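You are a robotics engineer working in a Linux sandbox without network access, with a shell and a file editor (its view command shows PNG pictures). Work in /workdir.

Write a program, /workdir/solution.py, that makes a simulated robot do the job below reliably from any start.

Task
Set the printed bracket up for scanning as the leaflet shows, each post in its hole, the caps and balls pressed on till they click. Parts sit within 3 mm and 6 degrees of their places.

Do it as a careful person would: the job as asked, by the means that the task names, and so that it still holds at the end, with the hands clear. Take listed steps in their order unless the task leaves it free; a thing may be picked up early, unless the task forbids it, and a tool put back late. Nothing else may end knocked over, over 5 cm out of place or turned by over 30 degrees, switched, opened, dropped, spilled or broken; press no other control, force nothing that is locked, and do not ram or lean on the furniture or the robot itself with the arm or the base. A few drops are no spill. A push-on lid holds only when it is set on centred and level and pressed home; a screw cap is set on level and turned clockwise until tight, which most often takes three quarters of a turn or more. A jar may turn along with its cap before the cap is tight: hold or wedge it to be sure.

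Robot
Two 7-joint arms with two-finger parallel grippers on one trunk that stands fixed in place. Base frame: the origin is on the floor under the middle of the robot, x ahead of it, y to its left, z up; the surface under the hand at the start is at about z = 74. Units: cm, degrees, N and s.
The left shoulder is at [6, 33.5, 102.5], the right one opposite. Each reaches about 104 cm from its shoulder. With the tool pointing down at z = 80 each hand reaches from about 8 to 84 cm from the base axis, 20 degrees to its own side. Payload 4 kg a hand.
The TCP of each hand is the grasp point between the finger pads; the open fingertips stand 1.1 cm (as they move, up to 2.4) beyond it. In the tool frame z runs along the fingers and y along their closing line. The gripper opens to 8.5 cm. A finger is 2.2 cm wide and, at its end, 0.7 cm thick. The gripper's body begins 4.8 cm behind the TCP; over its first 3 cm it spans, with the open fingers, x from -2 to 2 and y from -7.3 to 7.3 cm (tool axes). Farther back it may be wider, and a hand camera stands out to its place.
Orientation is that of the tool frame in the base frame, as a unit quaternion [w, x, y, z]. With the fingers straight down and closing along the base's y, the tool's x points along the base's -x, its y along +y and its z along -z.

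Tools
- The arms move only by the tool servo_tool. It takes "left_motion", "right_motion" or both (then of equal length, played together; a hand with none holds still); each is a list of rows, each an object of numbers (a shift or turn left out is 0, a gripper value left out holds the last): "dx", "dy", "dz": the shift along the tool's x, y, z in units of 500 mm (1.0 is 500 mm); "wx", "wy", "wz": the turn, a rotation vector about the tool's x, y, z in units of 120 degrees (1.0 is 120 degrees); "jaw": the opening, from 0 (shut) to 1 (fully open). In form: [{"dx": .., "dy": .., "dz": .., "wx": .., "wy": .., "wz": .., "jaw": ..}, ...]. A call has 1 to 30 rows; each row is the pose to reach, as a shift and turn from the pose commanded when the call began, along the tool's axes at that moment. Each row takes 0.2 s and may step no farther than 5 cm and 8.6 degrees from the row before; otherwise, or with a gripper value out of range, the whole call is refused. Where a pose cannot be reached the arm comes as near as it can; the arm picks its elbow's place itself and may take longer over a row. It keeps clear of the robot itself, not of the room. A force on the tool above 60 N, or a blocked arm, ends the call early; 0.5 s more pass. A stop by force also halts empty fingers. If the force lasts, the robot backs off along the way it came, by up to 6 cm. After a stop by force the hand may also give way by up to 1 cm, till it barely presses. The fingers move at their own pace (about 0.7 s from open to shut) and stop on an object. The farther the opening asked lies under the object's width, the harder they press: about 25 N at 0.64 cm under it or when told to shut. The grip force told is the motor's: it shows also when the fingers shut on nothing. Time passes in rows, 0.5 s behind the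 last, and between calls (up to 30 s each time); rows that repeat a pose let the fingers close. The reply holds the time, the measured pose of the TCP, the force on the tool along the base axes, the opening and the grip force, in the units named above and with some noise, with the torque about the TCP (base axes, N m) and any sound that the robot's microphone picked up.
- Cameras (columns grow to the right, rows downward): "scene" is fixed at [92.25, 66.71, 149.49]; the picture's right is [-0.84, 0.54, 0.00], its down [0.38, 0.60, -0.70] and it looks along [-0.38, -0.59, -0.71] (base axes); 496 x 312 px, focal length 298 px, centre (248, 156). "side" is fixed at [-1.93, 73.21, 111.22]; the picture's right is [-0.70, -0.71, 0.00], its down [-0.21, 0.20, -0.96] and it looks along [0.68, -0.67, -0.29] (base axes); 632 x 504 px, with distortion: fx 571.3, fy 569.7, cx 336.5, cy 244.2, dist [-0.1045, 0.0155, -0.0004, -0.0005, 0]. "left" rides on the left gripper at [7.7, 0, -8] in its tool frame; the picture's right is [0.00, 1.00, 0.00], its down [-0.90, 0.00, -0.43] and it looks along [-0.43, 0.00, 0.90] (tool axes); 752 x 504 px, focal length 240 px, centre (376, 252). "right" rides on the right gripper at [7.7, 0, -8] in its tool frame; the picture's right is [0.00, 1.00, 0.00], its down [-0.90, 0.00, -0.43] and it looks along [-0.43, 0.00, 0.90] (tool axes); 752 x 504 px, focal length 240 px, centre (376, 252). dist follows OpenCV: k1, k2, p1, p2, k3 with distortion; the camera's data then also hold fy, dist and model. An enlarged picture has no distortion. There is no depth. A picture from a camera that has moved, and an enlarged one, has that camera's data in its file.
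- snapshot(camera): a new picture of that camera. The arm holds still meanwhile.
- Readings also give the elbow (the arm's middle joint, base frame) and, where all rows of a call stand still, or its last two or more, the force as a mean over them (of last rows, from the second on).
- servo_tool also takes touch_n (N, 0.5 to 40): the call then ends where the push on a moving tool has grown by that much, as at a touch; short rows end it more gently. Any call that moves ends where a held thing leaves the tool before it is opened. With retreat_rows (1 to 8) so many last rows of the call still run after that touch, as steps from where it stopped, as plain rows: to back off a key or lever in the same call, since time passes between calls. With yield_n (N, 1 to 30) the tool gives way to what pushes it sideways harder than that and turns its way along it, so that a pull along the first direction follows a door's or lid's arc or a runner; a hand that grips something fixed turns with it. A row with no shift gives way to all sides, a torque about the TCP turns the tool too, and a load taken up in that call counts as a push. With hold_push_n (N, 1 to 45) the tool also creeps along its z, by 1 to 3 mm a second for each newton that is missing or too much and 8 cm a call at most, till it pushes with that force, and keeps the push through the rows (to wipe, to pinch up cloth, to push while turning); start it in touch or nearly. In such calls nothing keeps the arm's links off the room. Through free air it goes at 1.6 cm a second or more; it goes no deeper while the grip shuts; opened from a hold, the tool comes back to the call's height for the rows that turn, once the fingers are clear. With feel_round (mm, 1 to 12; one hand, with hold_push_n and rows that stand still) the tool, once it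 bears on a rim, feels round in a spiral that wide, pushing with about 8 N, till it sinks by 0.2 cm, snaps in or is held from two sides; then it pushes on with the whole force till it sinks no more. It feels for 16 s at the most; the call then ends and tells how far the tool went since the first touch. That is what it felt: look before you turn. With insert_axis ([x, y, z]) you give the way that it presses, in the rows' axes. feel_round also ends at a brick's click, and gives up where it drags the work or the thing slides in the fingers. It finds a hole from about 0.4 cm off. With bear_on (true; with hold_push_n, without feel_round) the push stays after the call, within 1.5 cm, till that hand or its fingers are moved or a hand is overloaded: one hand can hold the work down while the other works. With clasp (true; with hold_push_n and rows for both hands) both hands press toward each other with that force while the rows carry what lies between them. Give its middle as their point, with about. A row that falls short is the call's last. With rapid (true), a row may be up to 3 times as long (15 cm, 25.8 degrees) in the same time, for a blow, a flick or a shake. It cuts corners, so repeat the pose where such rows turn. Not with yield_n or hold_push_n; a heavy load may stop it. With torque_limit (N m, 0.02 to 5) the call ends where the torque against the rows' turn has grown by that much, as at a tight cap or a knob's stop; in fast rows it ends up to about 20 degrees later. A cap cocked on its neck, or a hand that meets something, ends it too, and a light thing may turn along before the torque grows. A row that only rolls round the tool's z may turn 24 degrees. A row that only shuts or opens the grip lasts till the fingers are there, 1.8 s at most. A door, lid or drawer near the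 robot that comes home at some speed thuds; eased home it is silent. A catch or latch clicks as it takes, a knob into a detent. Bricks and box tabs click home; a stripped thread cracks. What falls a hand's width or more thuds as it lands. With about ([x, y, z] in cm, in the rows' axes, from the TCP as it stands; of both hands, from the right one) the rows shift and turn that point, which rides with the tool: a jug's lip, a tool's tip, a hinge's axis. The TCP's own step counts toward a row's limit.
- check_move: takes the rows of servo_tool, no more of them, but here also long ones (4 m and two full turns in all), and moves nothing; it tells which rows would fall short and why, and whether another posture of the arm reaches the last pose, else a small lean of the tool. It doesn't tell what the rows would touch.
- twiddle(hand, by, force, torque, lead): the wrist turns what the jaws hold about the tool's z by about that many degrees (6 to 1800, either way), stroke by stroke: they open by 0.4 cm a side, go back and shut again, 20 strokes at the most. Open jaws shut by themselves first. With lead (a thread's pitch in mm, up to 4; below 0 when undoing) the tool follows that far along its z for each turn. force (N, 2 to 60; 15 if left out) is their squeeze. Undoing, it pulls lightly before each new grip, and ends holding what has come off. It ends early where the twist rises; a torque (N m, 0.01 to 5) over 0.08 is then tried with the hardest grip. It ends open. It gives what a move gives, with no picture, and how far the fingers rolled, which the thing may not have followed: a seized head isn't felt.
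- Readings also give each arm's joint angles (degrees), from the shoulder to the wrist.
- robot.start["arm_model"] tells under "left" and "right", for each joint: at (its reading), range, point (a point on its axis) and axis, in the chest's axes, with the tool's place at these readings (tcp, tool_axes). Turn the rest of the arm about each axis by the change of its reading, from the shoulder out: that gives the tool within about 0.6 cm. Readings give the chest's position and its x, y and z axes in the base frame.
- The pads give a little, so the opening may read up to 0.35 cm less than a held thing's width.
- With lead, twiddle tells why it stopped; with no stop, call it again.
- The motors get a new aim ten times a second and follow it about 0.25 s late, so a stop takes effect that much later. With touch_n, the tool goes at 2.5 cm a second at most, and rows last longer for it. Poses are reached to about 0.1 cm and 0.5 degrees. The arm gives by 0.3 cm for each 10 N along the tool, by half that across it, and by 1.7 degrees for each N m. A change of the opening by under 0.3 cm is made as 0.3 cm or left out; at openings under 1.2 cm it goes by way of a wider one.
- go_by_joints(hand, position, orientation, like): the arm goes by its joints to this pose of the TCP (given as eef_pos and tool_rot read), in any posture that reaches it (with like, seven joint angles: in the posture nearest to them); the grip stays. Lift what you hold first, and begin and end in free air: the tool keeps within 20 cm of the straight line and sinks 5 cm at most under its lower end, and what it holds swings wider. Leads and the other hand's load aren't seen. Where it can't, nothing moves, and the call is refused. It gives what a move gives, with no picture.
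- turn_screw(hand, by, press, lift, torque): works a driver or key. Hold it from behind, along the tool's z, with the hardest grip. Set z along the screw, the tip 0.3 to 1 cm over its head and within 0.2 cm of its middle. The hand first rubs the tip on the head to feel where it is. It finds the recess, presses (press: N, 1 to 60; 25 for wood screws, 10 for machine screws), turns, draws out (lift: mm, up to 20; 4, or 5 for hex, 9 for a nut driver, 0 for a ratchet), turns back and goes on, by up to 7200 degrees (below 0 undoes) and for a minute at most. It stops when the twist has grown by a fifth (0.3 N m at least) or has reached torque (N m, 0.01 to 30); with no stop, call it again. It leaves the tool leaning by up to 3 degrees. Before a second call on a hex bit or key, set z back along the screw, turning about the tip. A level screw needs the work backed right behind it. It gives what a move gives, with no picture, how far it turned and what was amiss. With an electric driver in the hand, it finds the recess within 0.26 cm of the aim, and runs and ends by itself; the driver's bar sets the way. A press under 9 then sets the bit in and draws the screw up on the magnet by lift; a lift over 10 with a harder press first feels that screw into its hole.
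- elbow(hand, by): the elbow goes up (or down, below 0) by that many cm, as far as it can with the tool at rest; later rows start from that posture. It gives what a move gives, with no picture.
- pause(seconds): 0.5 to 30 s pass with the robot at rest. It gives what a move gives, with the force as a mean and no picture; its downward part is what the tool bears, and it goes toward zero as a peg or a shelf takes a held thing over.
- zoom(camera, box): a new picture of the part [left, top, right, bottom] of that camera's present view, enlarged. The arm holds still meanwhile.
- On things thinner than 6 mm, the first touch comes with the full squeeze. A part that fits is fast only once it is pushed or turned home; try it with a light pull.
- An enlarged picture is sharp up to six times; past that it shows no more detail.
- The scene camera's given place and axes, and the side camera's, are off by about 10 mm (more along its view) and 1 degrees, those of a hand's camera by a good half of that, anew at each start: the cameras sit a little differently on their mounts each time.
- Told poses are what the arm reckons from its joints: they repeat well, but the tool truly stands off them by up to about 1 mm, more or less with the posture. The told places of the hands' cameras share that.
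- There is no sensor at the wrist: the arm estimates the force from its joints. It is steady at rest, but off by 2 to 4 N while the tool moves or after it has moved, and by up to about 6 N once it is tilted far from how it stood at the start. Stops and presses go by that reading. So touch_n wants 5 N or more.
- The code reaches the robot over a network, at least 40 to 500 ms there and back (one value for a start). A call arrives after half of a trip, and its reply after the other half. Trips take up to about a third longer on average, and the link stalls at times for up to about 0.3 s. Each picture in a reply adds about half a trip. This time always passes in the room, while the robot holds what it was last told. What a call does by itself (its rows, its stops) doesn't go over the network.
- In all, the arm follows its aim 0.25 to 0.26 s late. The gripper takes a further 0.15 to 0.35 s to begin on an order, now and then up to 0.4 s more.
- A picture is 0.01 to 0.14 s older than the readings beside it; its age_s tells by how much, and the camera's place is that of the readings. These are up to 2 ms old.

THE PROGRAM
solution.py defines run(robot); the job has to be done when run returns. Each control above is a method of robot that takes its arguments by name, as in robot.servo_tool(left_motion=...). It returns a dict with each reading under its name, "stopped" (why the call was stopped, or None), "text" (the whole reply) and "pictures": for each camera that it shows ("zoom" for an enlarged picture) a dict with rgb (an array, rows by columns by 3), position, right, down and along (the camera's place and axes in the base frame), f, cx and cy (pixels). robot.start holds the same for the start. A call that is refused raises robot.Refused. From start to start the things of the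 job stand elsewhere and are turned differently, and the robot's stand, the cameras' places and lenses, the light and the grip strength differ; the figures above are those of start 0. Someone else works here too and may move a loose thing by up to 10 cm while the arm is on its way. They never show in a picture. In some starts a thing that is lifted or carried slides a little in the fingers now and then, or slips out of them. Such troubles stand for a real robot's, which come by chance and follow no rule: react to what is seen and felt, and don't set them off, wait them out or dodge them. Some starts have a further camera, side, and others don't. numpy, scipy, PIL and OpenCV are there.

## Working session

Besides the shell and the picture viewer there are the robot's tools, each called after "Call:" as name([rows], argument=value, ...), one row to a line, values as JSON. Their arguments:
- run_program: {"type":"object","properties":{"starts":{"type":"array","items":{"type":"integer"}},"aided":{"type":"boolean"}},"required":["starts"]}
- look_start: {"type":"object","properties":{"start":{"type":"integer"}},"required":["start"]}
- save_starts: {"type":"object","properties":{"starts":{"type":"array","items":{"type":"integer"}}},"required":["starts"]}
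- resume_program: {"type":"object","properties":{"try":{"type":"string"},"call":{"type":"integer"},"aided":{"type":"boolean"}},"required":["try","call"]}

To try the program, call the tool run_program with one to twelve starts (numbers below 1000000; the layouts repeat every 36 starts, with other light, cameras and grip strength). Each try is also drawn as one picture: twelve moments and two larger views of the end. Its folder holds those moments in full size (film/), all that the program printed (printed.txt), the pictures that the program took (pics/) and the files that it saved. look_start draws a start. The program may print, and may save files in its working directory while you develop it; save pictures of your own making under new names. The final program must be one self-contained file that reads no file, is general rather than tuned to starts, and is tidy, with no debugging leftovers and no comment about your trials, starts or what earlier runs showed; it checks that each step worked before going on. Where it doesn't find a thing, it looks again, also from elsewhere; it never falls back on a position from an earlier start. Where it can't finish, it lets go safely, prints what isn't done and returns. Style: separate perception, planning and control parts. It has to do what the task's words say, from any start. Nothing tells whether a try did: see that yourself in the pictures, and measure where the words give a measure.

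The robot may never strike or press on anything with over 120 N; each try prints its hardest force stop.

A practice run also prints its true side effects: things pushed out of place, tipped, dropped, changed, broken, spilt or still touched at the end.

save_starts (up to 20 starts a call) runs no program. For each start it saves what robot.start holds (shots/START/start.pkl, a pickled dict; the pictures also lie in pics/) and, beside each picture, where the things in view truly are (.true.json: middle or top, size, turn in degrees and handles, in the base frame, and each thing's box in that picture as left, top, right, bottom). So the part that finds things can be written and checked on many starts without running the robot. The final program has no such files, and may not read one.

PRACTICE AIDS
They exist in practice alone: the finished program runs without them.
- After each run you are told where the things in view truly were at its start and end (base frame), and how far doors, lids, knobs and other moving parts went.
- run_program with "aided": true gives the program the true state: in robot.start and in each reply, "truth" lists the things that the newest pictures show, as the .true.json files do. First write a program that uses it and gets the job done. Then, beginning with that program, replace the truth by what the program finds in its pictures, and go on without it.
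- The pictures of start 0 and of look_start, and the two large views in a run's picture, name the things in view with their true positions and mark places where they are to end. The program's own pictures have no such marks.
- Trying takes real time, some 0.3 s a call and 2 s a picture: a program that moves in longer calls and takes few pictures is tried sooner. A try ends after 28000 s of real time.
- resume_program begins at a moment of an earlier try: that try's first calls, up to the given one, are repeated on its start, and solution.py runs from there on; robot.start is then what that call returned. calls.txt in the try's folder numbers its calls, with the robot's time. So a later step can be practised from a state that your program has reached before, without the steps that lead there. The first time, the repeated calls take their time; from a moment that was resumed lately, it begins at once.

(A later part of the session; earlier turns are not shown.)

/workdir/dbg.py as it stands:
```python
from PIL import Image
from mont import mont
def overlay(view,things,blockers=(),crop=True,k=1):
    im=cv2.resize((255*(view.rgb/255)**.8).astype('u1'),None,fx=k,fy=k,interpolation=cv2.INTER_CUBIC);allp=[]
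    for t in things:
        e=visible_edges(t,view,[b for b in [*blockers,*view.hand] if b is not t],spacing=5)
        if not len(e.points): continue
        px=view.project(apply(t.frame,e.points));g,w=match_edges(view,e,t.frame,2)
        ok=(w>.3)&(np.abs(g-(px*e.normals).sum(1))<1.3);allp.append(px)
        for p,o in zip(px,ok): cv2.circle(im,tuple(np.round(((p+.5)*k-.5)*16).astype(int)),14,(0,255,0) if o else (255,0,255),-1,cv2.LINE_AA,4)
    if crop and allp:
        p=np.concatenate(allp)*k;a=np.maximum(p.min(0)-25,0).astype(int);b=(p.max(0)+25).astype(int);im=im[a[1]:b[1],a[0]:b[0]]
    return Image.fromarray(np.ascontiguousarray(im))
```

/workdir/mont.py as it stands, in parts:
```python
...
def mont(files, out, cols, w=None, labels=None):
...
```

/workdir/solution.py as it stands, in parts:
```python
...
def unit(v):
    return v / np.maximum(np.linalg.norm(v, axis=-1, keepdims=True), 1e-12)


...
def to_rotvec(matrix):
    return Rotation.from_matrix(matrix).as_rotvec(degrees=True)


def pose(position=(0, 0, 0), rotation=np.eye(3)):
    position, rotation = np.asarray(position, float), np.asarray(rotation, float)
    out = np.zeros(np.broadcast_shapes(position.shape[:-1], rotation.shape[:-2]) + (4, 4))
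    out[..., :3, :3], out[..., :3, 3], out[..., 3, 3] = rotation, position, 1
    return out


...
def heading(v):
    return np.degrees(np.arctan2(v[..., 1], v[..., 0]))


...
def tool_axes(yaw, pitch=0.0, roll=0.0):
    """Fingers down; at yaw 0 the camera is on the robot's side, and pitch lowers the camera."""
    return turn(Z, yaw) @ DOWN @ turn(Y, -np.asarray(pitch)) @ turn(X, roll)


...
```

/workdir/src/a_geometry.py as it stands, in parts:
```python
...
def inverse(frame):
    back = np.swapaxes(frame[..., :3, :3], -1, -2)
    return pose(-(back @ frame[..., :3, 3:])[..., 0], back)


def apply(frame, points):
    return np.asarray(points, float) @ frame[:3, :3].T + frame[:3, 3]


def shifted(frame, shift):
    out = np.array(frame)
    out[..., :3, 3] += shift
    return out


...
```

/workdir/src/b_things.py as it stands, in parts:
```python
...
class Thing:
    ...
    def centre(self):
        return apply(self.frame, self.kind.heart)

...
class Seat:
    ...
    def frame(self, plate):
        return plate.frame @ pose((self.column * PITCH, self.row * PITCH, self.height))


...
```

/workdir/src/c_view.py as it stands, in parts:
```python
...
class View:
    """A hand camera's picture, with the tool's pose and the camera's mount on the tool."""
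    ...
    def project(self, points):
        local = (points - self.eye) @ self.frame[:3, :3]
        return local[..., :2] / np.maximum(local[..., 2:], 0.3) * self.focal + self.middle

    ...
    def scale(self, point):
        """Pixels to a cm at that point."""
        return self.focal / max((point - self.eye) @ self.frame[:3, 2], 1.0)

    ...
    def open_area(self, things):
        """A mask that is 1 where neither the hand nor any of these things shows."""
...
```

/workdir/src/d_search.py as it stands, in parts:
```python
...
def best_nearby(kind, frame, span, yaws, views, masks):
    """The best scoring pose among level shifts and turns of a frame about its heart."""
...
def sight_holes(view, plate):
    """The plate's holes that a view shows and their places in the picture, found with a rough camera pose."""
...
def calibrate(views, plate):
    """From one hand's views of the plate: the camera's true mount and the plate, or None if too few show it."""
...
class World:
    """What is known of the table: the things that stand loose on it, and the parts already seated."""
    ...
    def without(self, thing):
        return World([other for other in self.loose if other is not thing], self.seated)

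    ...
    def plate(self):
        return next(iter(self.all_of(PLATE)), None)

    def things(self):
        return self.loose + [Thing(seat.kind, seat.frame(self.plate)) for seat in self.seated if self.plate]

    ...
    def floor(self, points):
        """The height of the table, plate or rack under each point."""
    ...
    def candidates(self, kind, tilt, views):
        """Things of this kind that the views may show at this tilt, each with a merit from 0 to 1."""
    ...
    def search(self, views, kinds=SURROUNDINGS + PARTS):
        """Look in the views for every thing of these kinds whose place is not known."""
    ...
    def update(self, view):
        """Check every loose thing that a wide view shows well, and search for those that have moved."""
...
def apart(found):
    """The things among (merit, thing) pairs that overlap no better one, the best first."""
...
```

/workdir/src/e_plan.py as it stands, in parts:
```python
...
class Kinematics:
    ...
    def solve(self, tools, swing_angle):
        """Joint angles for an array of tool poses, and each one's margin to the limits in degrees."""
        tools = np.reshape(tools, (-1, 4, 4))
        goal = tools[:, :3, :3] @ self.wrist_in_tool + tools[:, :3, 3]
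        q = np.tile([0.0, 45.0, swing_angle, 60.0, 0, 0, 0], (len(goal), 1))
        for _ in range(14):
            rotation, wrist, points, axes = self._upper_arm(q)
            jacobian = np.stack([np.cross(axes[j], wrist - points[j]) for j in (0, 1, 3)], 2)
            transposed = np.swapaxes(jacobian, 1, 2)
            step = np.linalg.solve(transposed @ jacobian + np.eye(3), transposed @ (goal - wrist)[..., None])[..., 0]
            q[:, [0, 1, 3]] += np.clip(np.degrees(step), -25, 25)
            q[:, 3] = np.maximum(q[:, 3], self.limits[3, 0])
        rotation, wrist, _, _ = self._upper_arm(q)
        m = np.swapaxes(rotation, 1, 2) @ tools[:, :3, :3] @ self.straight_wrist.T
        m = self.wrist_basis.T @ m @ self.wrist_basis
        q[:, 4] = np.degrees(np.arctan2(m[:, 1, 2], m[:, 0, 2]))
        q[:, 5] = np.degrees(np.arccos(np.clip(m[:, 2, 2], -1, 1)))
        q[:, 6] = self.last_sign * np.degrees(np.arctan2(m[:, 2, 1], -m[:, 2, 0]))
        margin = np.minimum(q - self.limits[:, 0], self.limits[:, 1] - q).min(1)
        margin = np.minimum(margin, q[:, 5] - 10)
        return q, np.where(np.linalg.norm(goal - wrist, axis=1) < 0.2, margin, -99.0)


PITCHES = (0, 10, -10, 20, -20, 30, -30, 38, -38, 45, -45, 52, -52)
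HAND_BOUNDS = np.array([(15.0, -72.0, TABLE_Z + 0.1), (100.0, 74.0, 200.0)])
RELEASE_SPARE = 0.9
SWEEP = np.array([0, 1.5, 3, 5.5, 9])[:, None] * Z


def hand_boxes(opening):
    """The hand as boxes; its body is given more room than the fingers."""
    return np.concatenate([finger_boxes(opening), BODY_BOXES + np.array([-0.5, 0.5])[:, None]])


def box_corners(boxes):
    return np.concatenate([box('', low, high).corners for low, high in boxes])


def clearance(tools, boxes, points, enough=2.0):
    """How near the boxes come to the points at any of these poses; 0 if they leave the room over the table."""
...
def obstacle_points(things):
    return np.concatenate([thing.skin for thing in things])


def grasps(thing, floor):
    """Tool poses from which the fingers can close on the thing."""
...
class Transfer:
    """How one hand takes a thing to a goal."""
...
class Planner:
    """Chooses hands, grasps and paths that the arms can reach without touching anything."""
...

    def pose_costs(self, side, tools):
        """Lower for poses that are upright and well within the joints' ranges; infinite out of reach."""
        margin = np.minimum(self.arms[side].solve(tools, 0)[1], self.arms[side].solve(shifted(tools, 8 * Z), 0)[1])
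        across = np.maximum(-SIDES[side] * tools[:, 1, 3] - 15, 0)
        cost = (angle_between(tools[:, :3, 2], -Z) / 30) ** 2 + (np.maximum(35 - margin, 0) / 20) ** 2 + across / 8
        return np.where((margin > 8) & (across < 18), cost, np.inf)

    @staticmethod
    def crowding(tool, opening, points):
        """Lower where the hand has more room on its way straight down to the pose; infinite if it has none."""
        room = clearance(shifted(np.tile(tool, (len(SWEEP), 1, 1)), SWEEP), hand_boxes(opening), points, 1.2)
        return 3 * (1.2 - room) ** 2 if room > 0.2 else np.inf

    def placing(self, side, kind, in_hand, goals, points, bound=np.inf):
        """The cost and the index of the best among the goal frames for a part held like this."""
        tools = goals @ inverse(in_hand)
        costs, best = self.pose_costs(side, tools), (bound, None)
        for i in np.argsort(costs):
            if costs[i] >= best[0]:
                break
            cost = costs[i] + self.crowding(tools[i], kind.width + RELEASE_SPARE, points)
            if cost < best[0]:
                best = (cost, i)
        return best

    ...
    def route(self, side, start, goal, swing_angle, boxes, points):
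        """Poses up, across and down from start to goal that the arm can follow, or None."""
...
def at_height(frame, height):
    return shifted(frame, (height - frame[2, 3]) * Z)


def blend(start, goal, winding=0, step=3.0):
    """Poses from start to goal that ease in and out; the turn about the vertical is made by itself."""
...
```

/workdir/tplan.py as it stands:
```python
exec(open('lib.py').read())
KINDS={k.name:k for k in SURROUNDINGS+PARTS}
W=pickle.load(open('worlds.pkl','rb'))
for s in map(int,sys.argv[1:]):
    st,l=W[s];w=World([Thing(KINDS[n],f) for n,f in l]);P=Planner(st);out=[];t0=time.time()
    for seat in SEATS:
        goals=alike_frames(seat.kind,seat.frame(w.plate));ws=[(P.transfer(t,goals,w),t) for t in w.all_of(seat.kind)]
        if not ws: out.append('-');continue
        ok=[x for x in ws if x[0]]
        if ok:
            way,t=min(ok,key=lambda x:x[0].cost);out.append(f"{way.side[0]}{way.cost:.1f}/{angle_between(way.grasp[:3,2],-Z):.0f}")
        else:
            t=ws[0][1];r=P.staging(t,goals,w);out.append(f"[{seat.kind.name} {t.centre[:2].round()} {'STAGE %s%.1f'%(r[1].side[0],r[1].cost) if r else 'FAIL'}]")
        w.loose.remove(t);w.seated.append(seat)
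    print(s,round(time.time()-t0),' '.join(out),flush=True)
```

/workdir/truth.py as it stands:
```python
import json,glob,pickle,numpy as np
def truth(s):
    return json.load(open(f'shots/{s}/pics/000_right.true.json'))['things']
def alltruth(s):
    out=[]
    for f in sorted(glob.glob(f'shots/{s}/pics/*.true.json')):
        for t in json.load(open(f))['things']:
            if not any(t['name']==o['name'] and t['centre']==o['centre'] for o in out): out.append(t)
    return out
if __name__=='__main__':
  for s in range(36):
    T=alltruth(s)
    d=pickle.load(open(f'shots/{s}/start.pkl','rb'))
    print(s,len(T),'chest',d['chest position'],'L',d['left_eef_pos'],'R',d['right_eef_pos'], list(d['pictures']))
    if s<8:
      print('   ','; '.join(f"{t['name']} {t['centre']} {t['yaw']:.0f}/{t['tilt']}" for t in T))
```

```bash
cd /workdir; python - <<'E'
s=open('src/e_plan.py').read()
s=s.replace('''    return np.concatenate([box('', low, high).corners for low, high in boxes])
''','''    return np.where(np.indices((2, 2, 2)).reshape(3, -1).T, boxes[:, None, 1], boxes[:, None, 0]).reshape(-1, 3)
''')
s=s.replace('''        room = clearance(shifted(np.tile(tool, (len(SWEEP), 1, 1)), SWEEP), hand_boxes(opening), points, 1.2)
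''','''        boxes = hand_boxes(opening)
        in_reach = points[points[:, 2] > apply(tool, box_corners(boxes))[:, 2].min() - 0.22]
        room = clearance(shifted(np.tile(tool, (len(SWEEP), 1, 1)), SWEEP), boxes, in_reach, 1.2)
''')
a=s.index('    def placing(');b=s.index('    @staticmethod\n    def free_spots')
s=s[:a]+'''    def placing(self, side, kind, in_hand, goals, points):
        """The cost and the index of the best among the goal frames for a part held like this."""
        tools = goals @ inverse(in_hand)
        costs, best = self.pose_costs(side, tools), (np.inf, None)
        for i in np.argsort(costs):
            if costs[i] >= best[0] - 0.1:
                break
            cost = costs[i] + self.crowding(tools[i], kind.width + RELEASE_SPARE, points)
            if cost < best[0]:
                best = (cost, i)
        return best

    def transfer(self, thing, goals, world, sides=SIDES):
        """The best way to take a thing to one of the goal frames in one go, or None."""
        kind = thing.kind
        points = obstacle_points(world.without(thing).things())
        tools = grasps(thing, world.floor(thing.centre[None])[0])
        costs = {side: self.pose_costs(side, tools) for side in sides}
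        best, bound, placings = None, np.inf, {}
        for cost, side, i in sorted((cost, side, i) for side in sides for i, cost in enumerate(costs[side])):
            if cost >= bound - 0.1:
                break
            in_hand = inverse(tools[i]) @ thing.frame
            hold = (side, *in_hand[:3, 0 if kind.period else 2:].round(1).ravel())
            if hold not in placings:
                placings[hold] = self.placing(side, kind, in_hand, goals, points)[0]
            for spare, penalty in ((1.8, 0.0), (0.9, 1.0)):
                total = cost + placings[hold] + penalty
                if total < bound:
                    total += self.crowding(tools[i], kind.width + spare, points)
                if total < bound:
                    best, bound = Transfer(side, tools[i], kind.width + spare, total), total
        return best

'''+s[b:]
open('src/e_plan.py','w').write(s)
E
export OMP_NUM_THREADS=1 OPENBLAS_NUM_THREADS=1; timeout 560 python tplan.py $(seq 0 2 35) > /tmp/a.txt & timeout 560 python tplan.py $(seq 1 2 35) > /tmp/b.txt; wait; cat /tmp/a.txt /tmp/b.txt | sort -n
```

```text
0 3 l0.0/0 l0.2/10 l2.1/30 l0.0/0 r0.0/0 l0.9/20 r0.1/0 l0.0/0 l0.2/10 r0.2/10 r0.0/0 r0.0/0 r0.5/10 r3.2/38 r3.4/30 -
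1 3 l0.0/0 r0.0/0 l0.9/20 r0.1/0 l0.9/20 l0.2/10 r0.1/0 l0.2/10 r0.9/20 r0.1/0 r0.0/0 r0.0/0 r0.2/10 r3.4/38 r3.9/20 -
2 3 l0.2/10 l0.2/10 l0.1/0 l0.2/10 l0.3/10 l1.1/20 r0.1/0 l0.1/0 l0.0/0 l0.0/0 r0.2/10 r0.0/0 l0.1/0 r3.4/45 l4.3/45 -
3 9 l0.0/0 l0.0/0 l0.2/10 r0.1/0 l1.0/20 l0.0/0 r0.1/0 l0.2/10 l0.7/10 r0.0/0 r0.0/0 r0.0/0 r0.1/0 r3.4/30 [ball [80. -5.] STAGE r0.9] -
4 4 r0.7/10 l0.2/10 l0.2/10 l0.2/10 l0.2/0 l0.5/10 r0.7/10 r0.2/10 l0.2/10 r0.9/20 l2.4/20 l0.2/10 r0.0/0 l4.4/38 r4.6/38 -
5 2 l0.0/0 l0.0/0 l0.3/10 r0.0/0 l0.0/0 l0.0/0 r0.3/10 r0.0/0 l0.9/10 r0.0/0 r0.1/0 r0.0/0 r0.0/0 r3.2/38 r3.5/30 -
6 2 l0.0/0 l0.3/10 l0.3/10 l0.1/0 l0.3/10 l0.2/10 l0.1/0 l0.0/0 r0.0/0 r0.2/10 r0.0/0 r0.0/0 r0.9/20 r4.1/20 r6.6/0 -
7 21 l0.2/10 l0.4/10 l1.0/20 r0.2/10 l2.2/30 l0.2/10 [strap [ 83. -24.] FAIL] r0.2/10 l0.9/20 r0.1/0 r0.0/0 r0.0/0 r0.9/20 r3.2/38 r3.4/45 -
8 55 r0.0/0 r0.6/10 [rest post [68. 21.] FAIL] l0.6/10 l1.0/20 l4.6/38 r0.3/10 l0.3/10 l0.5/10 r0.8/10 r0.3/10 r0.9/20 r0.0/0 r4.6/20 r4.9/45 -
9 4 r0.0/0 l0.3/10 l0.4/10 r0.0/0 l0.2/10 l1.2/20 r0.1/0 l1.0/20 l0.2/10 r0.0/0 r0.3/10 r0.2/10 r0.2/10 r3.2/38 r3.5/45 -
10 2 l0.0/0 l0.0/0 l0.0/0 l0.2/10 l1.0/20 l0.0/0 r0.1/0 l0.0/0 l0.0/0 l0.1/0 r0.3/10 l0.0/0 r0.0/0 r3.4/30 r4.0/20 -
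11 2 l0.0/0 l0.0/0 l0.2/10 l0.0/0 r0.1/0 l0.0/0 r0.9/10 l0.2/10 l0.4/10 l0.0/0 r0.2/10 r0.0/0 r0.0/0 r4.0/38 r6.9/0 -
12 3 l0.4/10 l0.0/0 l0.3/10 r0.2/10 l0.1/0 l0.2/10 r0.1/0 r0.9/20 l0.2/10 r0.0/0 r1.3/10 r0.2/10 r0.2/10 r3.2/38 r4.2/38 -
13 3 r0.0/0 l0.2/10 l2.2/30 l0.1/0 l0.2/0 l0.2/10 r1.5/10 l0.1/0 l0.2/10 r0.3/10 r0.0/0 r0.1/0 r0.0/0 r3.6/30 r3.3/38 -
14 2 r0.1/0 l0.3/10 l0.9/20 r0.0/0 r0.0/0 l0.2/10 r0.1/0 r0.1/0 l2.1/30 r0.0/0 r0.0/0 r0.1/0 r0.2/10 r3.2/38 r3.2/38 -
15 2 l0.0/0 l0.2/10 l0.2/10 l0.0/0 l0.2/10 l0.0/0 r0.1/0 l0.0/0 l0.5/10 r0.2/10 r0.0/0 r0.0/0 r0.9/20 r3.4/30 l11.1/20 -
16 2 l0.0/0 l0.1/0 l1.0/20 l0.2/0 r0.2/10 l0.2/10 r0.1/0 l0.0/0 l0.2/10 r0.3/10 r0.9/20 r0.0/0 r0.0/0 r3.2/38 r3.5/45 -
17 3 l0.0/0 r0.0/0 l6.9/38 l0.0/0 l0.2/10 l0.0/0 l0.2/0 l0.1/0 l0.5/10 r0.3/10 r0.0/0 r0.0/0 r0.9/20 r3.2/38 r3.3/38 -
18 2 l0.0/0 l0.1/0 l0.2/10 l0.0/0 l0.2/10 l0.2/10 l0.1/0 l0.1/0 l0.9/20 r0.9/20 r0.3/10 r0.0/0 r2.0/30 r3.2/38 r10.0/10 -
19 3 l0.2/10 l0.1/0 l0.1/0 l0.2/10 l0.2/10 l1.3/20 l0.1/0 l0.2/10 l0.3/10 r0.0/0 r0.1/0 l0.0/0 r0.2/0 r3.2/38 r3.6/45 -
20 47 l0.0/0 l1.4/20 [rest post [56. 24.] FAIL] l0.2/10 l0.3/10 l0.4/10 r1.0/20 l0.2/10 l0.9/20 r0.9/20 l0.0/0 r0.1/0 l0.8/10 l3.2/38 r3.2/38 -
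21 36 r0.0/0 l0.0/0 l0.2/10 l0.0/0 l0.9/20 l0.0/0 l0.1/0 r0.2/0 l0.9/20 r0.0/0 r0.0/0 r0.2/10 r0.4/10 r7.5/0 [ball [76. 10.] FAIL] -
22 2 r0.0/0 l0.0/0 r0.3/10 l0.2/10 l0.0/0 l0.0/0 r0.1/0 l0.2/10 l0.3/10 r0.1/0 r0.0/0 r0.1/0 r0.1/0 r3.3/38 r4.1/45 -
23 2 l0.1/0 l0.1/0 l0.3/10 l0.1/0 l0.0/0 l0.0/0 r0.3/10 l0.0/0 l0.2/10 r0.0/0 r0.3/10 r0.0/0 r0.0/0 l3.2/38 r7.0/0 -
24 3 r0.0/0 l1.4/20 l2.0/30 r0.1/0 r0.1/0 r1.0/20 r0.1/0 r0.1/0 r2.2/20 r2.1/30 r0.0/0 r0.2/10 r0.2/10 r3.3/38 r5.2/10 -
25 2 l0.0/0 r0.1/0 l0.4/10 r0.0/0 r0.0/0 l0.2/10 r1.4/20 r0.2/10 l0.5/10 r0.2/10 r0.0/0 r0.0/0 r0.2/10 r3.6/30 r3.6/38 -
26 3 l0.0/0 l0.0/0 l0.3/10 l0.2/10 l0.2/10 l0.2/10 r1.3/20 l0.2/10 l0.9/20 r1.0/20 r0.6/10 r0.2/10 r2.4/30 r4.1/20 r7.1/0 -
27 2 r0.0/0 r0.0/0 l0.5/10 l0.0/0 r0.0/0 l0.1/0 r0.1/0 l0.0/0 l0.2/10 r0.1/0 r0.0/0 r0.0/0 r0.3/10 r3.2/38 l11.4/20 -
28 2 l0.0/0 l0.2/10 l0.9/20 l0.1/0 l0.2/10 l0.2/10 r0.5/10 l0.2/0 l0.2/10 r0.2/10 r0.8/10 r0.0/0 r0.9/20 r3.3/38 r5.0/10 -
29 8 r0.0/0 l0.2/10 l1.1/20 l0.0/0 [clamp post [55. 28.] STAGE l3.0] l0.2/10 r0.1/0 l0.2/10 l0.4/10 r0.2/10 r0.4/10 r0.0/0 r0.1/0 r6.9/0 r10.0/10 -
30 2 l0.0/0 r0.0/0 l0.3/10 l0.0/0 r0.1/0 l0.4/10 r0.2/0 l0.2/0 l0.2/10 r0.2/10 r0.2/10 r0.0/0 r0.9/20 l3.3/38 l11.9/20 -
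31 2 l0.0/0 l0.2/0 l0.4/10 l0.2/10 l0.3/10 l0.0/0 r0.5/10 r0.2/10 l0.2/10 r0.2/10 r0.2/10 r0.0/0 r0.8/10 l3.2/38 r8.9/10 -
32 2 l0.0/0 l0.0/0 l0.5/10 l0.0/0 l0.2/10 l0.0/0 r0.1/0 l0.0/0 l0.3/10 r0.2/10 r0.3/10 r0.0/0 r0.0/0 r3.4/30 l6.1/20 -
33 3 r0.0/0 l0.4/10 l0.9/20 l0.2/10 r0.3/10 l0.2/10 r0.1/0 r0.0/0 l1.1/20 r0.0/0 r0.2/10 r0.2/10 r0.6/10 r3.2/38 r4.0/20 -
34 2 l0.1/0 r0.0/0 l0.4/10 l0.2/10 l0.9/20 l0.2/10 r2.9/30 l0.2/10 l0.2/10 r0.2/10 r0.0/0 l0.0/0 l0.4/10 r3.9/20 l3.9/20 -
35 2 l0.0/0 l0.0/0 l0.3/10 r0.1/0 l0.2/10 l0.0/0 r1.0/20 l0.0/0 l0.3/10 r0.8/10 l0.0/0 r0.2/10 r0.3/10 r4.0/20 r6.5/0 -
```

```bash
cd /workdir; cat > src/f_control.py <<'E'


# =============================================================================
# Control
# =============================================================================

class Setback(Exception):
    """A step did not work out; the job may try again."""


class Hand:
    """One arm with its gripper and camera."""

    def __init__(self, robot, side, readings, planner):
        self.robot, self.side, self.readings, self.planner = robot, side, readings, planner
        picture = robot.start['pictures'][side]
        axes = Rotation.from_matrix(np.stack([picture[name] for name in ('right', 'down', 'along')], 1))
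        self.mount = inverse(self.tool) @ pose(picture['position'], axes.as_matrix())
        self.table_colour = np.median(picture['rgb'][100:290, 200:550].reshape(-1, 3), axis=0)
        self.first_view = self._view(picture)
        self.load = None   # the held part, with its frame in the tool's

    @property
    def tool(self):
        w, x, y, z = self.readings[f'{self.side}_tool_rot']
        return pose(self.readings[f'{self.side}_eef_pos'], Rotation.from_quat([x, y, z, w]).as_matrix())

    @property
    def opening(self):
        return self.readings[f'{self.side}_width']

    @property
    def joints(self):
        return np.array(self.readings[f'{self.side}_joint angles'])

    @property
    def held(self):
        return Thing(self.load.kind, self.tool @ self.load.frame)

    def _view(self, picture):
        return View(picture, self.tool, self.opening, self.mount, self.table_colour)

    def look(self):
        return self._view(self.robot.snapshot(camera=self.side)['pictures'][self.side])

    def look_at(self, points, border):
        """An enlarged view of the points with a border of so many cm round them."""
        wide = self.first_view
        as_first = apply(wide.frame @ inverse(self.tool @ self.mount), points)
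        pixels = np.clip(wide.project(as_first), 0, wide.size)
        low, high = pixels.min(0), pixels.max(0)
        share = np.max((high - low + 2 * border * wide.scale(as_first.mean(0))) / wide.size)
        size = np.clip(share, 1 / 6, 0.99) * wide.size
        corner = np.clip((low + high - size) / 2, 0.1, wide.size - size - 0.1)
        reply = self.robot.zoom(camera=self.side, box=[*corner.tolist(), *(corner + size).tolist()])
        return self._view(reply['pictures']['zoom'])

    def follow(self, poses, opening=None, **options):
        """Play the poses as rows; returns the last reply."""
        while True:
            steps = inverse(self.tool) @ np.asarray(poses[:30])
            turns = to_rotvec(steps[:, :3, :3])
            count = max(np.argmax(np.append(np.linalg.norm(turns, axis=1) > 165, True)), 1)
            rows = [dict(zip(('dx', 'dy', 'dz', 'wx', 'wy', 'wz'), map(float, [*step[:3, 3] / 50, *spin / 120])))
                    for step, spin in zip(steps[:count], turns)]
            if opening is not None:
                rows[0]['jaw'] = float(np.clip(opening / JAW_SPAN, 0, 1))
            reply = self.robot.servo_tool(**{f'{self.side}_motion': rows}, **options)
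            self.readings.update(reply)
            poses, opening = poses[count:], None
            if reply['stopped'] or not len(poses):
                return reply

    def move(self, goal, opening=None, step=2.0, **options):
        """Go straight to a pose nearby."""
        return self.follow([*blend(self.tool, goal, step=step), goal], opening, **options)

    def rise(self, height):
        return self.move(shifted(self.tool, height * Z), step=1.5)

    def set_jaws(self, opening):
        return self.follow([self.tool] * 4, opening)

    def is_at(self, goal):
        miss = inverse(goal) @ self.tool
        return np.linalg.norm(miss[:3, 3]) < 0.6 and np.linalg.norm(to_rotvec(miss[:3, :3])) < 2.5

    def check_load(self):
        """Raise a setback if the fingers no longer hold their part."""
        if self.load and self.opening < self.load.kind.width - 0.5:
            name, self.load = self.load.kind.name, None
            raise Setback(f'the {name} is not in the fingers')

    def travel(self, goal, points, opening=None):
        """Go to a pose over whatever stands in between."""
        boxes = hand_boxes(max(self.opening, opening or 0))
        if self.load:
            corners = apply(self.load.frame, self.load.kind.corners)
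            boxes = np.concatenate([boxes, [[corners.min(0), corners.max(0)]]])
        path = self.planner.route(self.side, self.tool, goal, self.joints[2], boxes, points)
        if path is not None:
            self.follow([*path, goal], opening)
            self.check_load()
        if not self.is_at(goal):
            self._travel_by_joints(goal, opening)

    def _travel_by_joints(self, goal, opening):
        """Change the arm's posture high over the table on the way to the goal."""
        arm = self.planner.arms[self.side]
        self.move(arm.drawn_in(at_height(self.tool, HIGH)), opening)
        above = arm.drawn_in(at_height(goal, HIGH))
        x, y, z, w = Rotation.from_matrix(above[:3, :3]).as_quat().tolist()
        self.readings.update(self.robot.go_by_joints(hand=self.side, position=above[:3, 3].tolist(),
                                                     orientation=[w, x, y, z], like=arm.solve(above, 0)[0][0].tolist()))
        self.check_load()
        self.move(at_height(goal, max(goal[2, 3], TABLE_Z + 20)))
        self.move(goal)
        self.check_load()
        if not self.is_at(goal):
            raise Setback(f'the {self.side} hand did not reach its goal')
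E
cat > src/g_job.py <<'E'


# =============================================================================
# The job
# =============================================================================

HOVER = 7.0


class Job:
    """Finds the parts and seats them one by one."""

    def __init__(self, robot):
        self.planner = Planner(robot.start)
        readings = dict(robot.start)
        self.hands = {side: Hand(robot, side, readings, self.planner) for side in SIDES}
        self.world = World()

    # ---- getting about

    def go(self, hand, goal, opening=None):
        """Take a hand to a pose, with the other one out of its way."""
        for other in self.hands.values():
            if other is not hand:
                self.park(other)
        hand.travel(goal, obstacle_points(self.world.things()), opening)

    def park(self, hand):
        place = np.array([38.0, 52.0 * SIDES[hand.side], HIGH])
        if np.linalg.norm(hand.tool[:3, 3] - place) > 3:
            yaw = heading(hand.tool[:3, 1])
            tools = pose(place, tool_axes(yaw + np.array([0, 30, -30, 60, -60, 90, -90, 180])))
            goal = tools[np.argmin(self.planner.pose_costs(hand.side, tools) + 0.1 * np.arange(len(tools)))]
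            hand.travel(goal, obstacle_points(self.world.things()))

    # ---- finding things

    def look_from(self, hand, x, y, yaw, height=98.0):
        tool = self.planner.arms[hand.side].drawn_in(pose((min(x, 70), y, height), tool_axes(yaw)))
        self.go(hand, tool, JAW_SPAN)
        return hand.look()

    def find_roughly(self, kind, views):
        """Find a large thing in views whose cameras are not calibrated yet."""
        found = [item for view in views for item in self.world.candidates(kind, 0, [view]) if item[0] > LIKELY]
        self.world.loose += apart(found)[:1]

    def survey(self):
        """Calibrate both cameras on the plate and find everything on the table."""
        views = [hand.first_view for hand in self.hands.values()]
        for kind in (LEAFLET, PLATE):
            self.find_roughly(kind, views)
        if not self.world.plate:
            raise Setback('the plate is not in sight')
        views = []
        for hand in self.hands.values():
            views += self.survey_side(hand)
        self.world.loose = [self.world.plate]
        self.world.search(views)

    def survey_side(self, hand):
        out = SIDES[hand.side]
        x, y, _ = self.world.plate.centre
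        stations = [(x - 3, y + 3 * out, 0), (x + 3, y + 2 * out, 90 * out), (x + 1, y + 12 * out, 180),
                    (70, 38 * out, 180), (58, 33 * out, 90 * out)]
        views = [hand.first_view] + [self.look_from(hand, *station) for station in stations]
        result = calibrate(views, self.world.plate)
        if not result:
            raise Setback(f'the {hand.side} camera could not be calibrated')
        hand.mount, plate = result
        self.world.plate.frame = plate.frame
        for view in views:
            view.frame = view.tool @ hand.mount
        return views
E
python - <<'E'
s=open('/workdir/src/e_plan.py').read()
s=s.replace('''        return q, np.where(np.linalg.norm(goal - wrist, axis=1) < 0.2, margin, -99.0)
''','''        return q, np.where(np.linalg.norm(goal - wrist, axis=1) < 0.2, margin, -99.0)

    def drawn_in(self, tool, reach=67.0):
        """The pose, moved level toward the shoulder until the wrist is within easy reach."""
        wrist = apply(tool, self.wrist_in_tool) - self.shoulder
        excess = np.linalg.norm(wrist[:2]) - np.sqrt(reach ** 2 - wrist[2] ** 2)
        return shifted(tool, -unit(wrist * [1, 1, 0]) * max(excess, 0))
''').replace("RELEASE_SPARE = 0.9","RELEASE_SPARE = 0.9\nHIGH = 102.0")
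open('/workdir/src/e_plan.py','w').write(s)
E
mkdir -p dev; cat > dev/log.py <<'E'


# ---- development only
import pickle, time, traceback
np.set_printoptions(precision=2, suppress=True, linewidth=200)
VIEWS = []
T0 = time.time()
def wrap_method(cls, name, after):
    old = getattr(cls, name)
    def new(*a, **k):
        r = old(*a, **k); after(r, *a, **k); return r
    setattr(cls, name, new)
def _v(r, hand, picture):
    r.index = len(VIEWS)
    VIEWS.append(dict(side=hand.side, jpg=cv2.imencode('.png', np.asarray(picture['rgb'], 'u1'))[1], f=picture['f'], cx=picture['cx'], cy=picture['cy'], tool=r.tool, opening=hand.opening, mount=hand.mount, table=hand.table_colour, t=hand.readings['t']))
wrap_method(Hand, '_view', _v)
def _f(r, hand, poses, opening=None, **o):
    g = np.asarray(poses[-1]); e = hand.tool[:3, 3] - g[:3, 3]
    sound = [l for l in r['text'].split('\n') if not any(l.startswith(p) for p in ('t:', 'left_', 'right_', 'chest'))]
    if VERBOSE or sound or np.abs(e).max() > .3:
        print(f"    t{r['t']:.0f} {hand.side[0]} n{len(poses)} {o or ''} at{hand.tool[:3, 3]} e{e} r{np.linalg.norm(to_rotvec(g[:3, :3].T @ hand.tool[:3, :3])):.1f} w{hand.opening} g{r[hand.side + '_grip_force']} F{r[hand.side + '_ft_force']} q{hand.joints.round().astype(int)}", *sound)
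wrap_method(Hand, 'follow', _f)
wrap_method(Hand, '_travel_by_joints', lambda r, hand, goal, opening: print('    BY JOINTS', hand.side, goal[:3, 3], hand.joints))
VERBOSE = True
def dump(job):
    pickle.dump(dict(views=VIEWS, mounts={s: h.mount for s, h in job.hands.items()}, loose=[(t.kind.name, t.frame) for t in job.world.loose]), open('log.pkl', 'wb'))
E
cat > dev/survey.py <<'E'
def run(robot):
    job = Job(robot)
    try:
        job.world.search = lambda *a, **k: None
        job.survey()
        print(job.world.plate.frame[:3, 3], [h.mount[:3, 3] for h in job.hands.values()], 'real', time.time() - T0)
    except Exception:
        print(traceback.format_exc())
    dump(job)
E
cat > mk.sh <<'E'
#!/bin/bash
# mk.sh [dev files...]
cd /workdir; cat src/*.py "$@" > solution.py; python -c "import ast;ast.parse(open('solution.py').read())"
E
chmod +x mk.sh; ./mk.sh dev/log.py dev/survey.py
```

```text
(no output)
```

Call:
run_program(starts=[4,8])

```text
start 4: the program ran to its end; ended at 39 s after 12 calls; force stops 0; side effects: none; picture: runs/008_start4/film.png
truly, at the start (base frame, cm): hole plate middle [72.9, 3.2, 75.0], turned 89.0 degrees; rest post middle [47.5, 40.0, 76.1], turned -2.0 degrees; rest post middle [52.8, 3.8, 76.1], turned 101.0 degrees; rest post middle [65.9, 38.6, 76.1], turned 74.0 degrees; clamp post middle [74.6, 44.2, 76.9], turned -3.0 degrees; clamp post middle [56.5, 10.3, 76.9], turned 4.0 degrees; printed bracket middle [76.4, 30.8, 75.7], turned -124.0 degrees; clamp strap middle [74.3, -25.6, 74.5], turned -71.0 degrees; long stem middle [57.5, -15.1, 79.2], turned -90.0 degrees; long stem middle [57.5, -24.3, 79.2], turned -90.0 degrees; short stem middle [51.0, -17.4, 76.5], turned -165.0 degrees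; target drum middle [72.0, -15.3, 75.9], turned -177.0 degrees; clamp cap middle [51.8, 12.6, 74.8], turned 36.0 degrees; clamp cap middle [49.4, 30.2, 74.8], turned -155.0 degrees; reference ball middle [44.1, -23.4, 75.3], turned -9.0 degrees; reference ball middle [56.8, -38.7, 75.3], turned 10.0 degrees
truly, at the end (base frame, cm): hole plate middle [72.9, 3.2, 75.0], turned 89.0 degrees; rest post middle [47.5, 40.0, 76.1], turned -2.0 degrees; rest post middle [52.8, 3.8, 76.1], turned 101.0 degrees; rest post middle [65.9, 38.6, 76.1], turned 74.0 degrees; clamp post middle [74.6, 44.2, 76.9], turned -3.0 degrees; clamp post middle [56.5, 10.3, 76.9], turned 4.0 degrees; printed bracket middle [76.4, 30.8, 75.7], turned -124.0 degrees; clamp strap middle [74.3, -25.6, 74.5], turned -71.0 degrees; long stem middle [57.5, -15.1, 79.2], turned -90.0 degrees; long stem middle [57.5, -24.3, 79.2], turned -90.0 degrees; short stem middle [51.0, -17.4, 76.5], turned -165.0 degrees; target drum middle [72.0, -15.3, 75.9], turned -177.0 degrees; clamp cap middle [51.8, 12.6, 74.8], turned 36.0 degrees; clamp cap middle [49.4, 30.2, 74.8], turned -155.0 degrees; reference ball middle [44.1, -23.4, 75.3], turned -9.0 degrees; reference ball middle [56.8, -38.7, 75.3], turned 10.0 degrees
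    t16 r n56  at[ 38.1  -51.93 102.06] e[0.1  0.07 0.06] r0.4 w8.51 g0.1 F[1.0, -1.4, 0.0] q[-34  11  -4  99   1  70 -60] right joints allow a turn about the tool's z of: [120.0, -300.0]
    t19 l n11  at[61.6   7.74 97.97] e[-0.02 -0.01 -0.03] r0.2 w8.51 g0.0 F[0.2, -0.5, 1.1] q[  8  52 -48  50  36  90 138] left joints allow a turn about the tool's z of: [40.0, -340.0]
    t25 l n21  at[61.32  7.   98.07] e[ 0.01 -0.03  0.07] r0.3 w8.51 g0.2 F[1.2, 0.7, 1.0] q[ 13  48 -32  50  23  86  53] left joints allow a turn about the tool's z of: [130.0, -250.0]
    t30 l n21  at[64.36 14.76 97.96] e[ 0.02  0.05 -0.04] r0.1 w8.51 g0.1 F[0.5, -0.2, 2.1] q[ 12  46 -12  50   9  84 -22] left joints allow a turn about the tool's z of: [210.0, -170.0]
    t33 l n11  at[67.03 37.82 98.1 ] e[-0.09  0.02  0.1 ] r0.2 w8.51 g0.1 F[0.8, -1.8, 1.8] q[-10  46 -13  50   9  85   0] left joints allow a turn about the tool's z of: [190.0, -190.0]
    t39 l n21  at[58.03 32.89 97.94] e[ 0.03 -0.11 -0.06] r0.4 w8.51 g0.1 F[0.1, 0.1, 1.0] q[-20  36 -36  75  21  75  74] left joints allow a turn about the tool's z of: [130.0, -310.0]
Traceback (most recent call last):
  File "solution.py", line 1291, in run
    job.survey()
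    ~~~~~~~~~~^^
  File "solution.py", line 1243, in survey
    views += self.survey_side(hand)
             ~~~~~~~~~~~~~~~~^^^^^^
  File "solution.py", line 1255, in survey_side
    raise Setback(f'the {hand.side} camera could not be calibrated')
<run_path>.Setback: the left camera could not be calibrated

start 8: the program ran to its end; ended at 76 s after 24 calls; force stops 0; side effects: none; picture: runs/008_start8/film.png
truly, at the start (base frame, cm): hole plate middle [70.7, -6.7, 75.0], turned 54.0 degrees; rest post middle [41.6, 17.8, 76.1], turned -77.0 degrees; rest post middle [67.7, 20.6, 75.1], turned 82.0 degrees; rest post middle [40.1, 7.1, 76.1], turned 118.0 degrees; clamp post middle [82.1, 33.2, 76.9], turned 132.0 degrees; clamp post middle [86.9, 28.0, 76.9], turned -26.0 degrees; printed bracket middle [78.6, 17.0, 75.7], turned -72.0 degrees; clamp strap middle [82.3, -33.8, 74.5], turned 22.0 degrees; long stem middle [63.4, -27.1, 79.2], turned -91.0 degrees; long stem middle [63.1, -36.3, 79.2], turned -91.0 degrees; short stem middle [50.6, -5.9, 76.5], turned 133.0 degrees; target drum middle [52.1, -22.5, 75.9], turned -83.0 degrees; clamp cap middle [70.1, 32.5, 74.8], turned -92.0 degrees; clamp cap middle [79.3, 26.9, 74.8], turned -178.0 degrees; reference ball middle [73.4, -46.4, 75.3], turned 88.0 degrees; reference ball middle [73.8, -24.9, 75.3], turned 32.0 degrees
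truly, at the end (base frame, cm): hole plate middle [70.7, -6.7, 75.0], turned 54.0 degrees; rest post middle [41.6, 17.8, 76.1], turned -77.0 degrees; rest post middle [67.7, 20.6, 75.1], turned 82.0 degrees; rest post middle [40.1, 7.1, 76.1], turned 118.0 degrees; clamp post middle [82.1, 33.2, 76.9], turned 132.0 degrees; clamp post middle [86.9, 28.0, 76.9], turned -26.0 degrees; printed bracket middle [78.6, 17.0, 75.7], turned -72.0 degrees; clamp strap middle [82.3, -33.8, 74.5], turned 22.0 degrees; long stem middle [63.4, -27.1, 79.2], turned -91.0 degrees; long stem middle [63.1, -36.3, 79.2], turned -91.0 degrees; short stem middle [50.6, -5.9, 76.5], turned 133.0 degrees; target drum middle [52.1, -22.5, 75.9], turned -83.0 degrees; clamp cap middle [70.1, 32.5, 74.8], turned -92.0 degrees; clamp cap middle [79.3, 26.9, 74.8], turned -178.0 degrees; reference ball middle [73.4, -46.4, 75.3], turned 88.0 degrees; reference ball middle [73.8, -24.9, 75.3], turned 32.0 degrees
    t16 r n57  at[ 38.12 -51.97 101.97] e[ 0.12  0.03 -0.03] r0.1 w8.51 g0.0 F[-0.2, -1.0, 1.0] q[-27  11   5 100  -1  70 -58] right joints allow a turn about the tool's z of: [120.0, -240.0]
    t20 l n13  at[58.69  1.81 97.95] e[-0.    0.01 -0.05] r0.1 w8.51 g0.0 F[1.1, 0.9, 0.2] q[ 22  47 -23  50  16  86 141] left joints allow a turn about the tool's z of: [40.0, -340.0]
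    t25 l n21  at[58.74  1.82 98.04] e[0.01 0.03 0.04] r0.5 w8.51 g0.0 F[0.2, 1.6, -0.5] q[28 46 -5 50  4 84 58] left joints allow a turn about the tool's z of: [130.0, -250.0]
    t30 l n21  at[62.16  8.43 98.05] e[-0.03 -0.06  0.05] r0.5 w8.51 g0.1 F[-0.3, 0.7, -0.1] q[ 30  46  15  50 -10  85 -18] left joints allow a turn about the tool's z of: [210.0, -170.0]
    t34 l n13  at[67.42 37.84 97.94] e[ 0.04  0.02 -0.06] r0.4 w8.51 g0.1 F[2.4, 1.9, 0.6] q[  2  46  16  49 -11  86  10] left joints allow a turn about the tool's z of: [180.0, -200.0]
    t39 l n21  at[58.02 32.94 98.06] e[ 0.02 -0.06  0.06] r0.4 w8.51 g0.0 F[0.2, 1.8, 1.8] q[-4 32 -6 76  3 73 88] left joints allow a turn about the tool's z of: [130.0, -310.0]
    t45 l n22  at[ 37.95  52.03 101.95] e[-0.05  0.03 -0.05] r0.4 w8.51 g0.1 F[1.7, 0.5, -0.2] q[-18  10  16 100  -3  70  35] left joints allow a turn about the tool's z of: [140.0, -220.0]
    t57 r n56  at[ 63.41 -11.36  98.12] e[ 0.11 -0.07  0.12] r0.4 w8.51 g0.0 F[-0.4, -2.5, -0.7] q[  3  53 -52  48  39  91 140] right joints allow a turn about the tool's z of: [340.0, -40.0]
    t63 r n21  at[ 63.23 -11.17  97.99] e[-0.04 -0.02 -0.01] r0.4 w8.51 g0.1 F[-0.7, -1.7, -0.1] q[  8  49 -35  50  26  87  56] right joints allow a turn about the tool's z of: [250.0, -130.0]
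    t68 r n21  at[ 65.86 -19.51  98.  ] e[ 0.01 -0.01  0.  ] r0.4 w8.51 g0.0 F[-0.1, -0.6, 0.5] q[  6  47 -16  49  11  85 -19] right joints allow a turn about the tool's z of: [170.0, -210.0]
    t71 r n10  at[ 67.4  -37.84  98.02] e[ 0.07 -0.03  0.02] r0.3 w8.51 g0.1 F[-1.1, -2.3, -0.4] q[-11  47 -17  48  12  86  -1] right joints allow a turn about the tool's z of: [190.0, -190.0]
    t76 r n21  at[ 58.01 -33.    97.96] e[ 0.01  0.   -0.04] r0.2 w8.51 g0.0 F[-0.9, -1.3, 1.5] q[-21  37 -40  75  24  76  72] right joints allow a turn about the tool's z of: [310.0, -130.0]
[70.71 -6.68 76.  ] [array([ 7.71, -0.16, -7.97]), array([ 7.19, -0.03, -6.78])] real 119.55516457557678
```

```bash
cd /workdir; wc -l src/*; cat >> lib.py <<'E'
KINDS={k.name:k for k in SURROUNDINGS+PARTS}
def load(run):
    d=pickle.load(open(glob.glob(f'/workdir/runs/{run}/log.pkl')[0],'rb'));vs=[]
    for i,v in enumerate(d['views']):
        w=View(dict(rgb=cv2.imdecode(v['jpg'],1),f=v['f'],cx=v['cx'],cy=v['cy']),v['tool'],v['opening'],v['mount'],v['table']);w.side=v['side'];w.index=i;w.t=v['t'];vs.append(w)
    return d,vs
E
cat > /tmp/t.py <<'E'
exec(open('lib.py').read())
d,vs=load('008_start4');print(d['loose'][1][1]);plate=Thing(PLATE,d['loose'][1][1]);ims=[]
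for v in vs:
    if v.side!='left':continue
    mask=v.open_area([]);sc,frame=best_nearby(PLATE,plate.frame,2.8,(-3,0,3),[v],[mask])
    a,s1=fit(Thing(PLATE,frame),[v],np.eye(3),[1,1,1,0,0,2],reaches=(10,7,5,3));b,s2=fit(a,[v],np.eye(3),[.5,.5,.5,1,1,1],reaches=(3,2,2))
    print(sc,frame[:3,3],a.frame[:3,3],s1,b.frame[:3,3],s2,len(sight_holes(v,plate)[0]));ims.append(overlay(v,[b],crop=False))
mont(ims,'v/a.png',3,560)
E
python /tmp/t.py
```

```text
   95 src/a_geometry.py
  237 src/b_things.py
  235 src/c_view.py
  249 src/d_search.py
  250 src/e_plan.py
  120 src/f_control.py
   74 src/g_job.py
 1260 total
[[ 1.    0.03  0.   75.22]
 [-0.03  1.    0.    0.89]
 [ 0.    0.    1.   76.  ]
 [ 0.    0.    0.    1.  ]]
0.20376573083298544 [73.82  3.69 76.  ] [74.13  3.84 75.14] 0.33668341708542715 [74.15  3.84 75.09] 0.36 0
0.17684294441280374 [74.52  2.99 76.  ] [75.06  2.43 73.79] 0.4714285714285714 [75.09  2.4  73.68] 0.47277936962750716 0
0.23091179759518166 [73.12  1.59 76.  ] [73.51  1.36 73.84] 0.5253549695740365 [73.52  1.37 73.77] 0.5233265720081136 20
0.28475768722013617 [75.22  1.59 76.  ] [75.    1.34 75.77] 0.232662192393736 [74.99  1.33 75.74] 0.25279642058165547 0
0.3083098463432275 [75.22  2.29 76.  ] [74.51  0.03 74.21] 0.603448275862069 [74.51 -0.01 74.16] 0.5988538681948424 17
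0.0 [72.42 -1.91 76.  ] [72.42 -1.91 76.  ] 0.0 [72.42 -1.91 76.  ] 0.0 0
```

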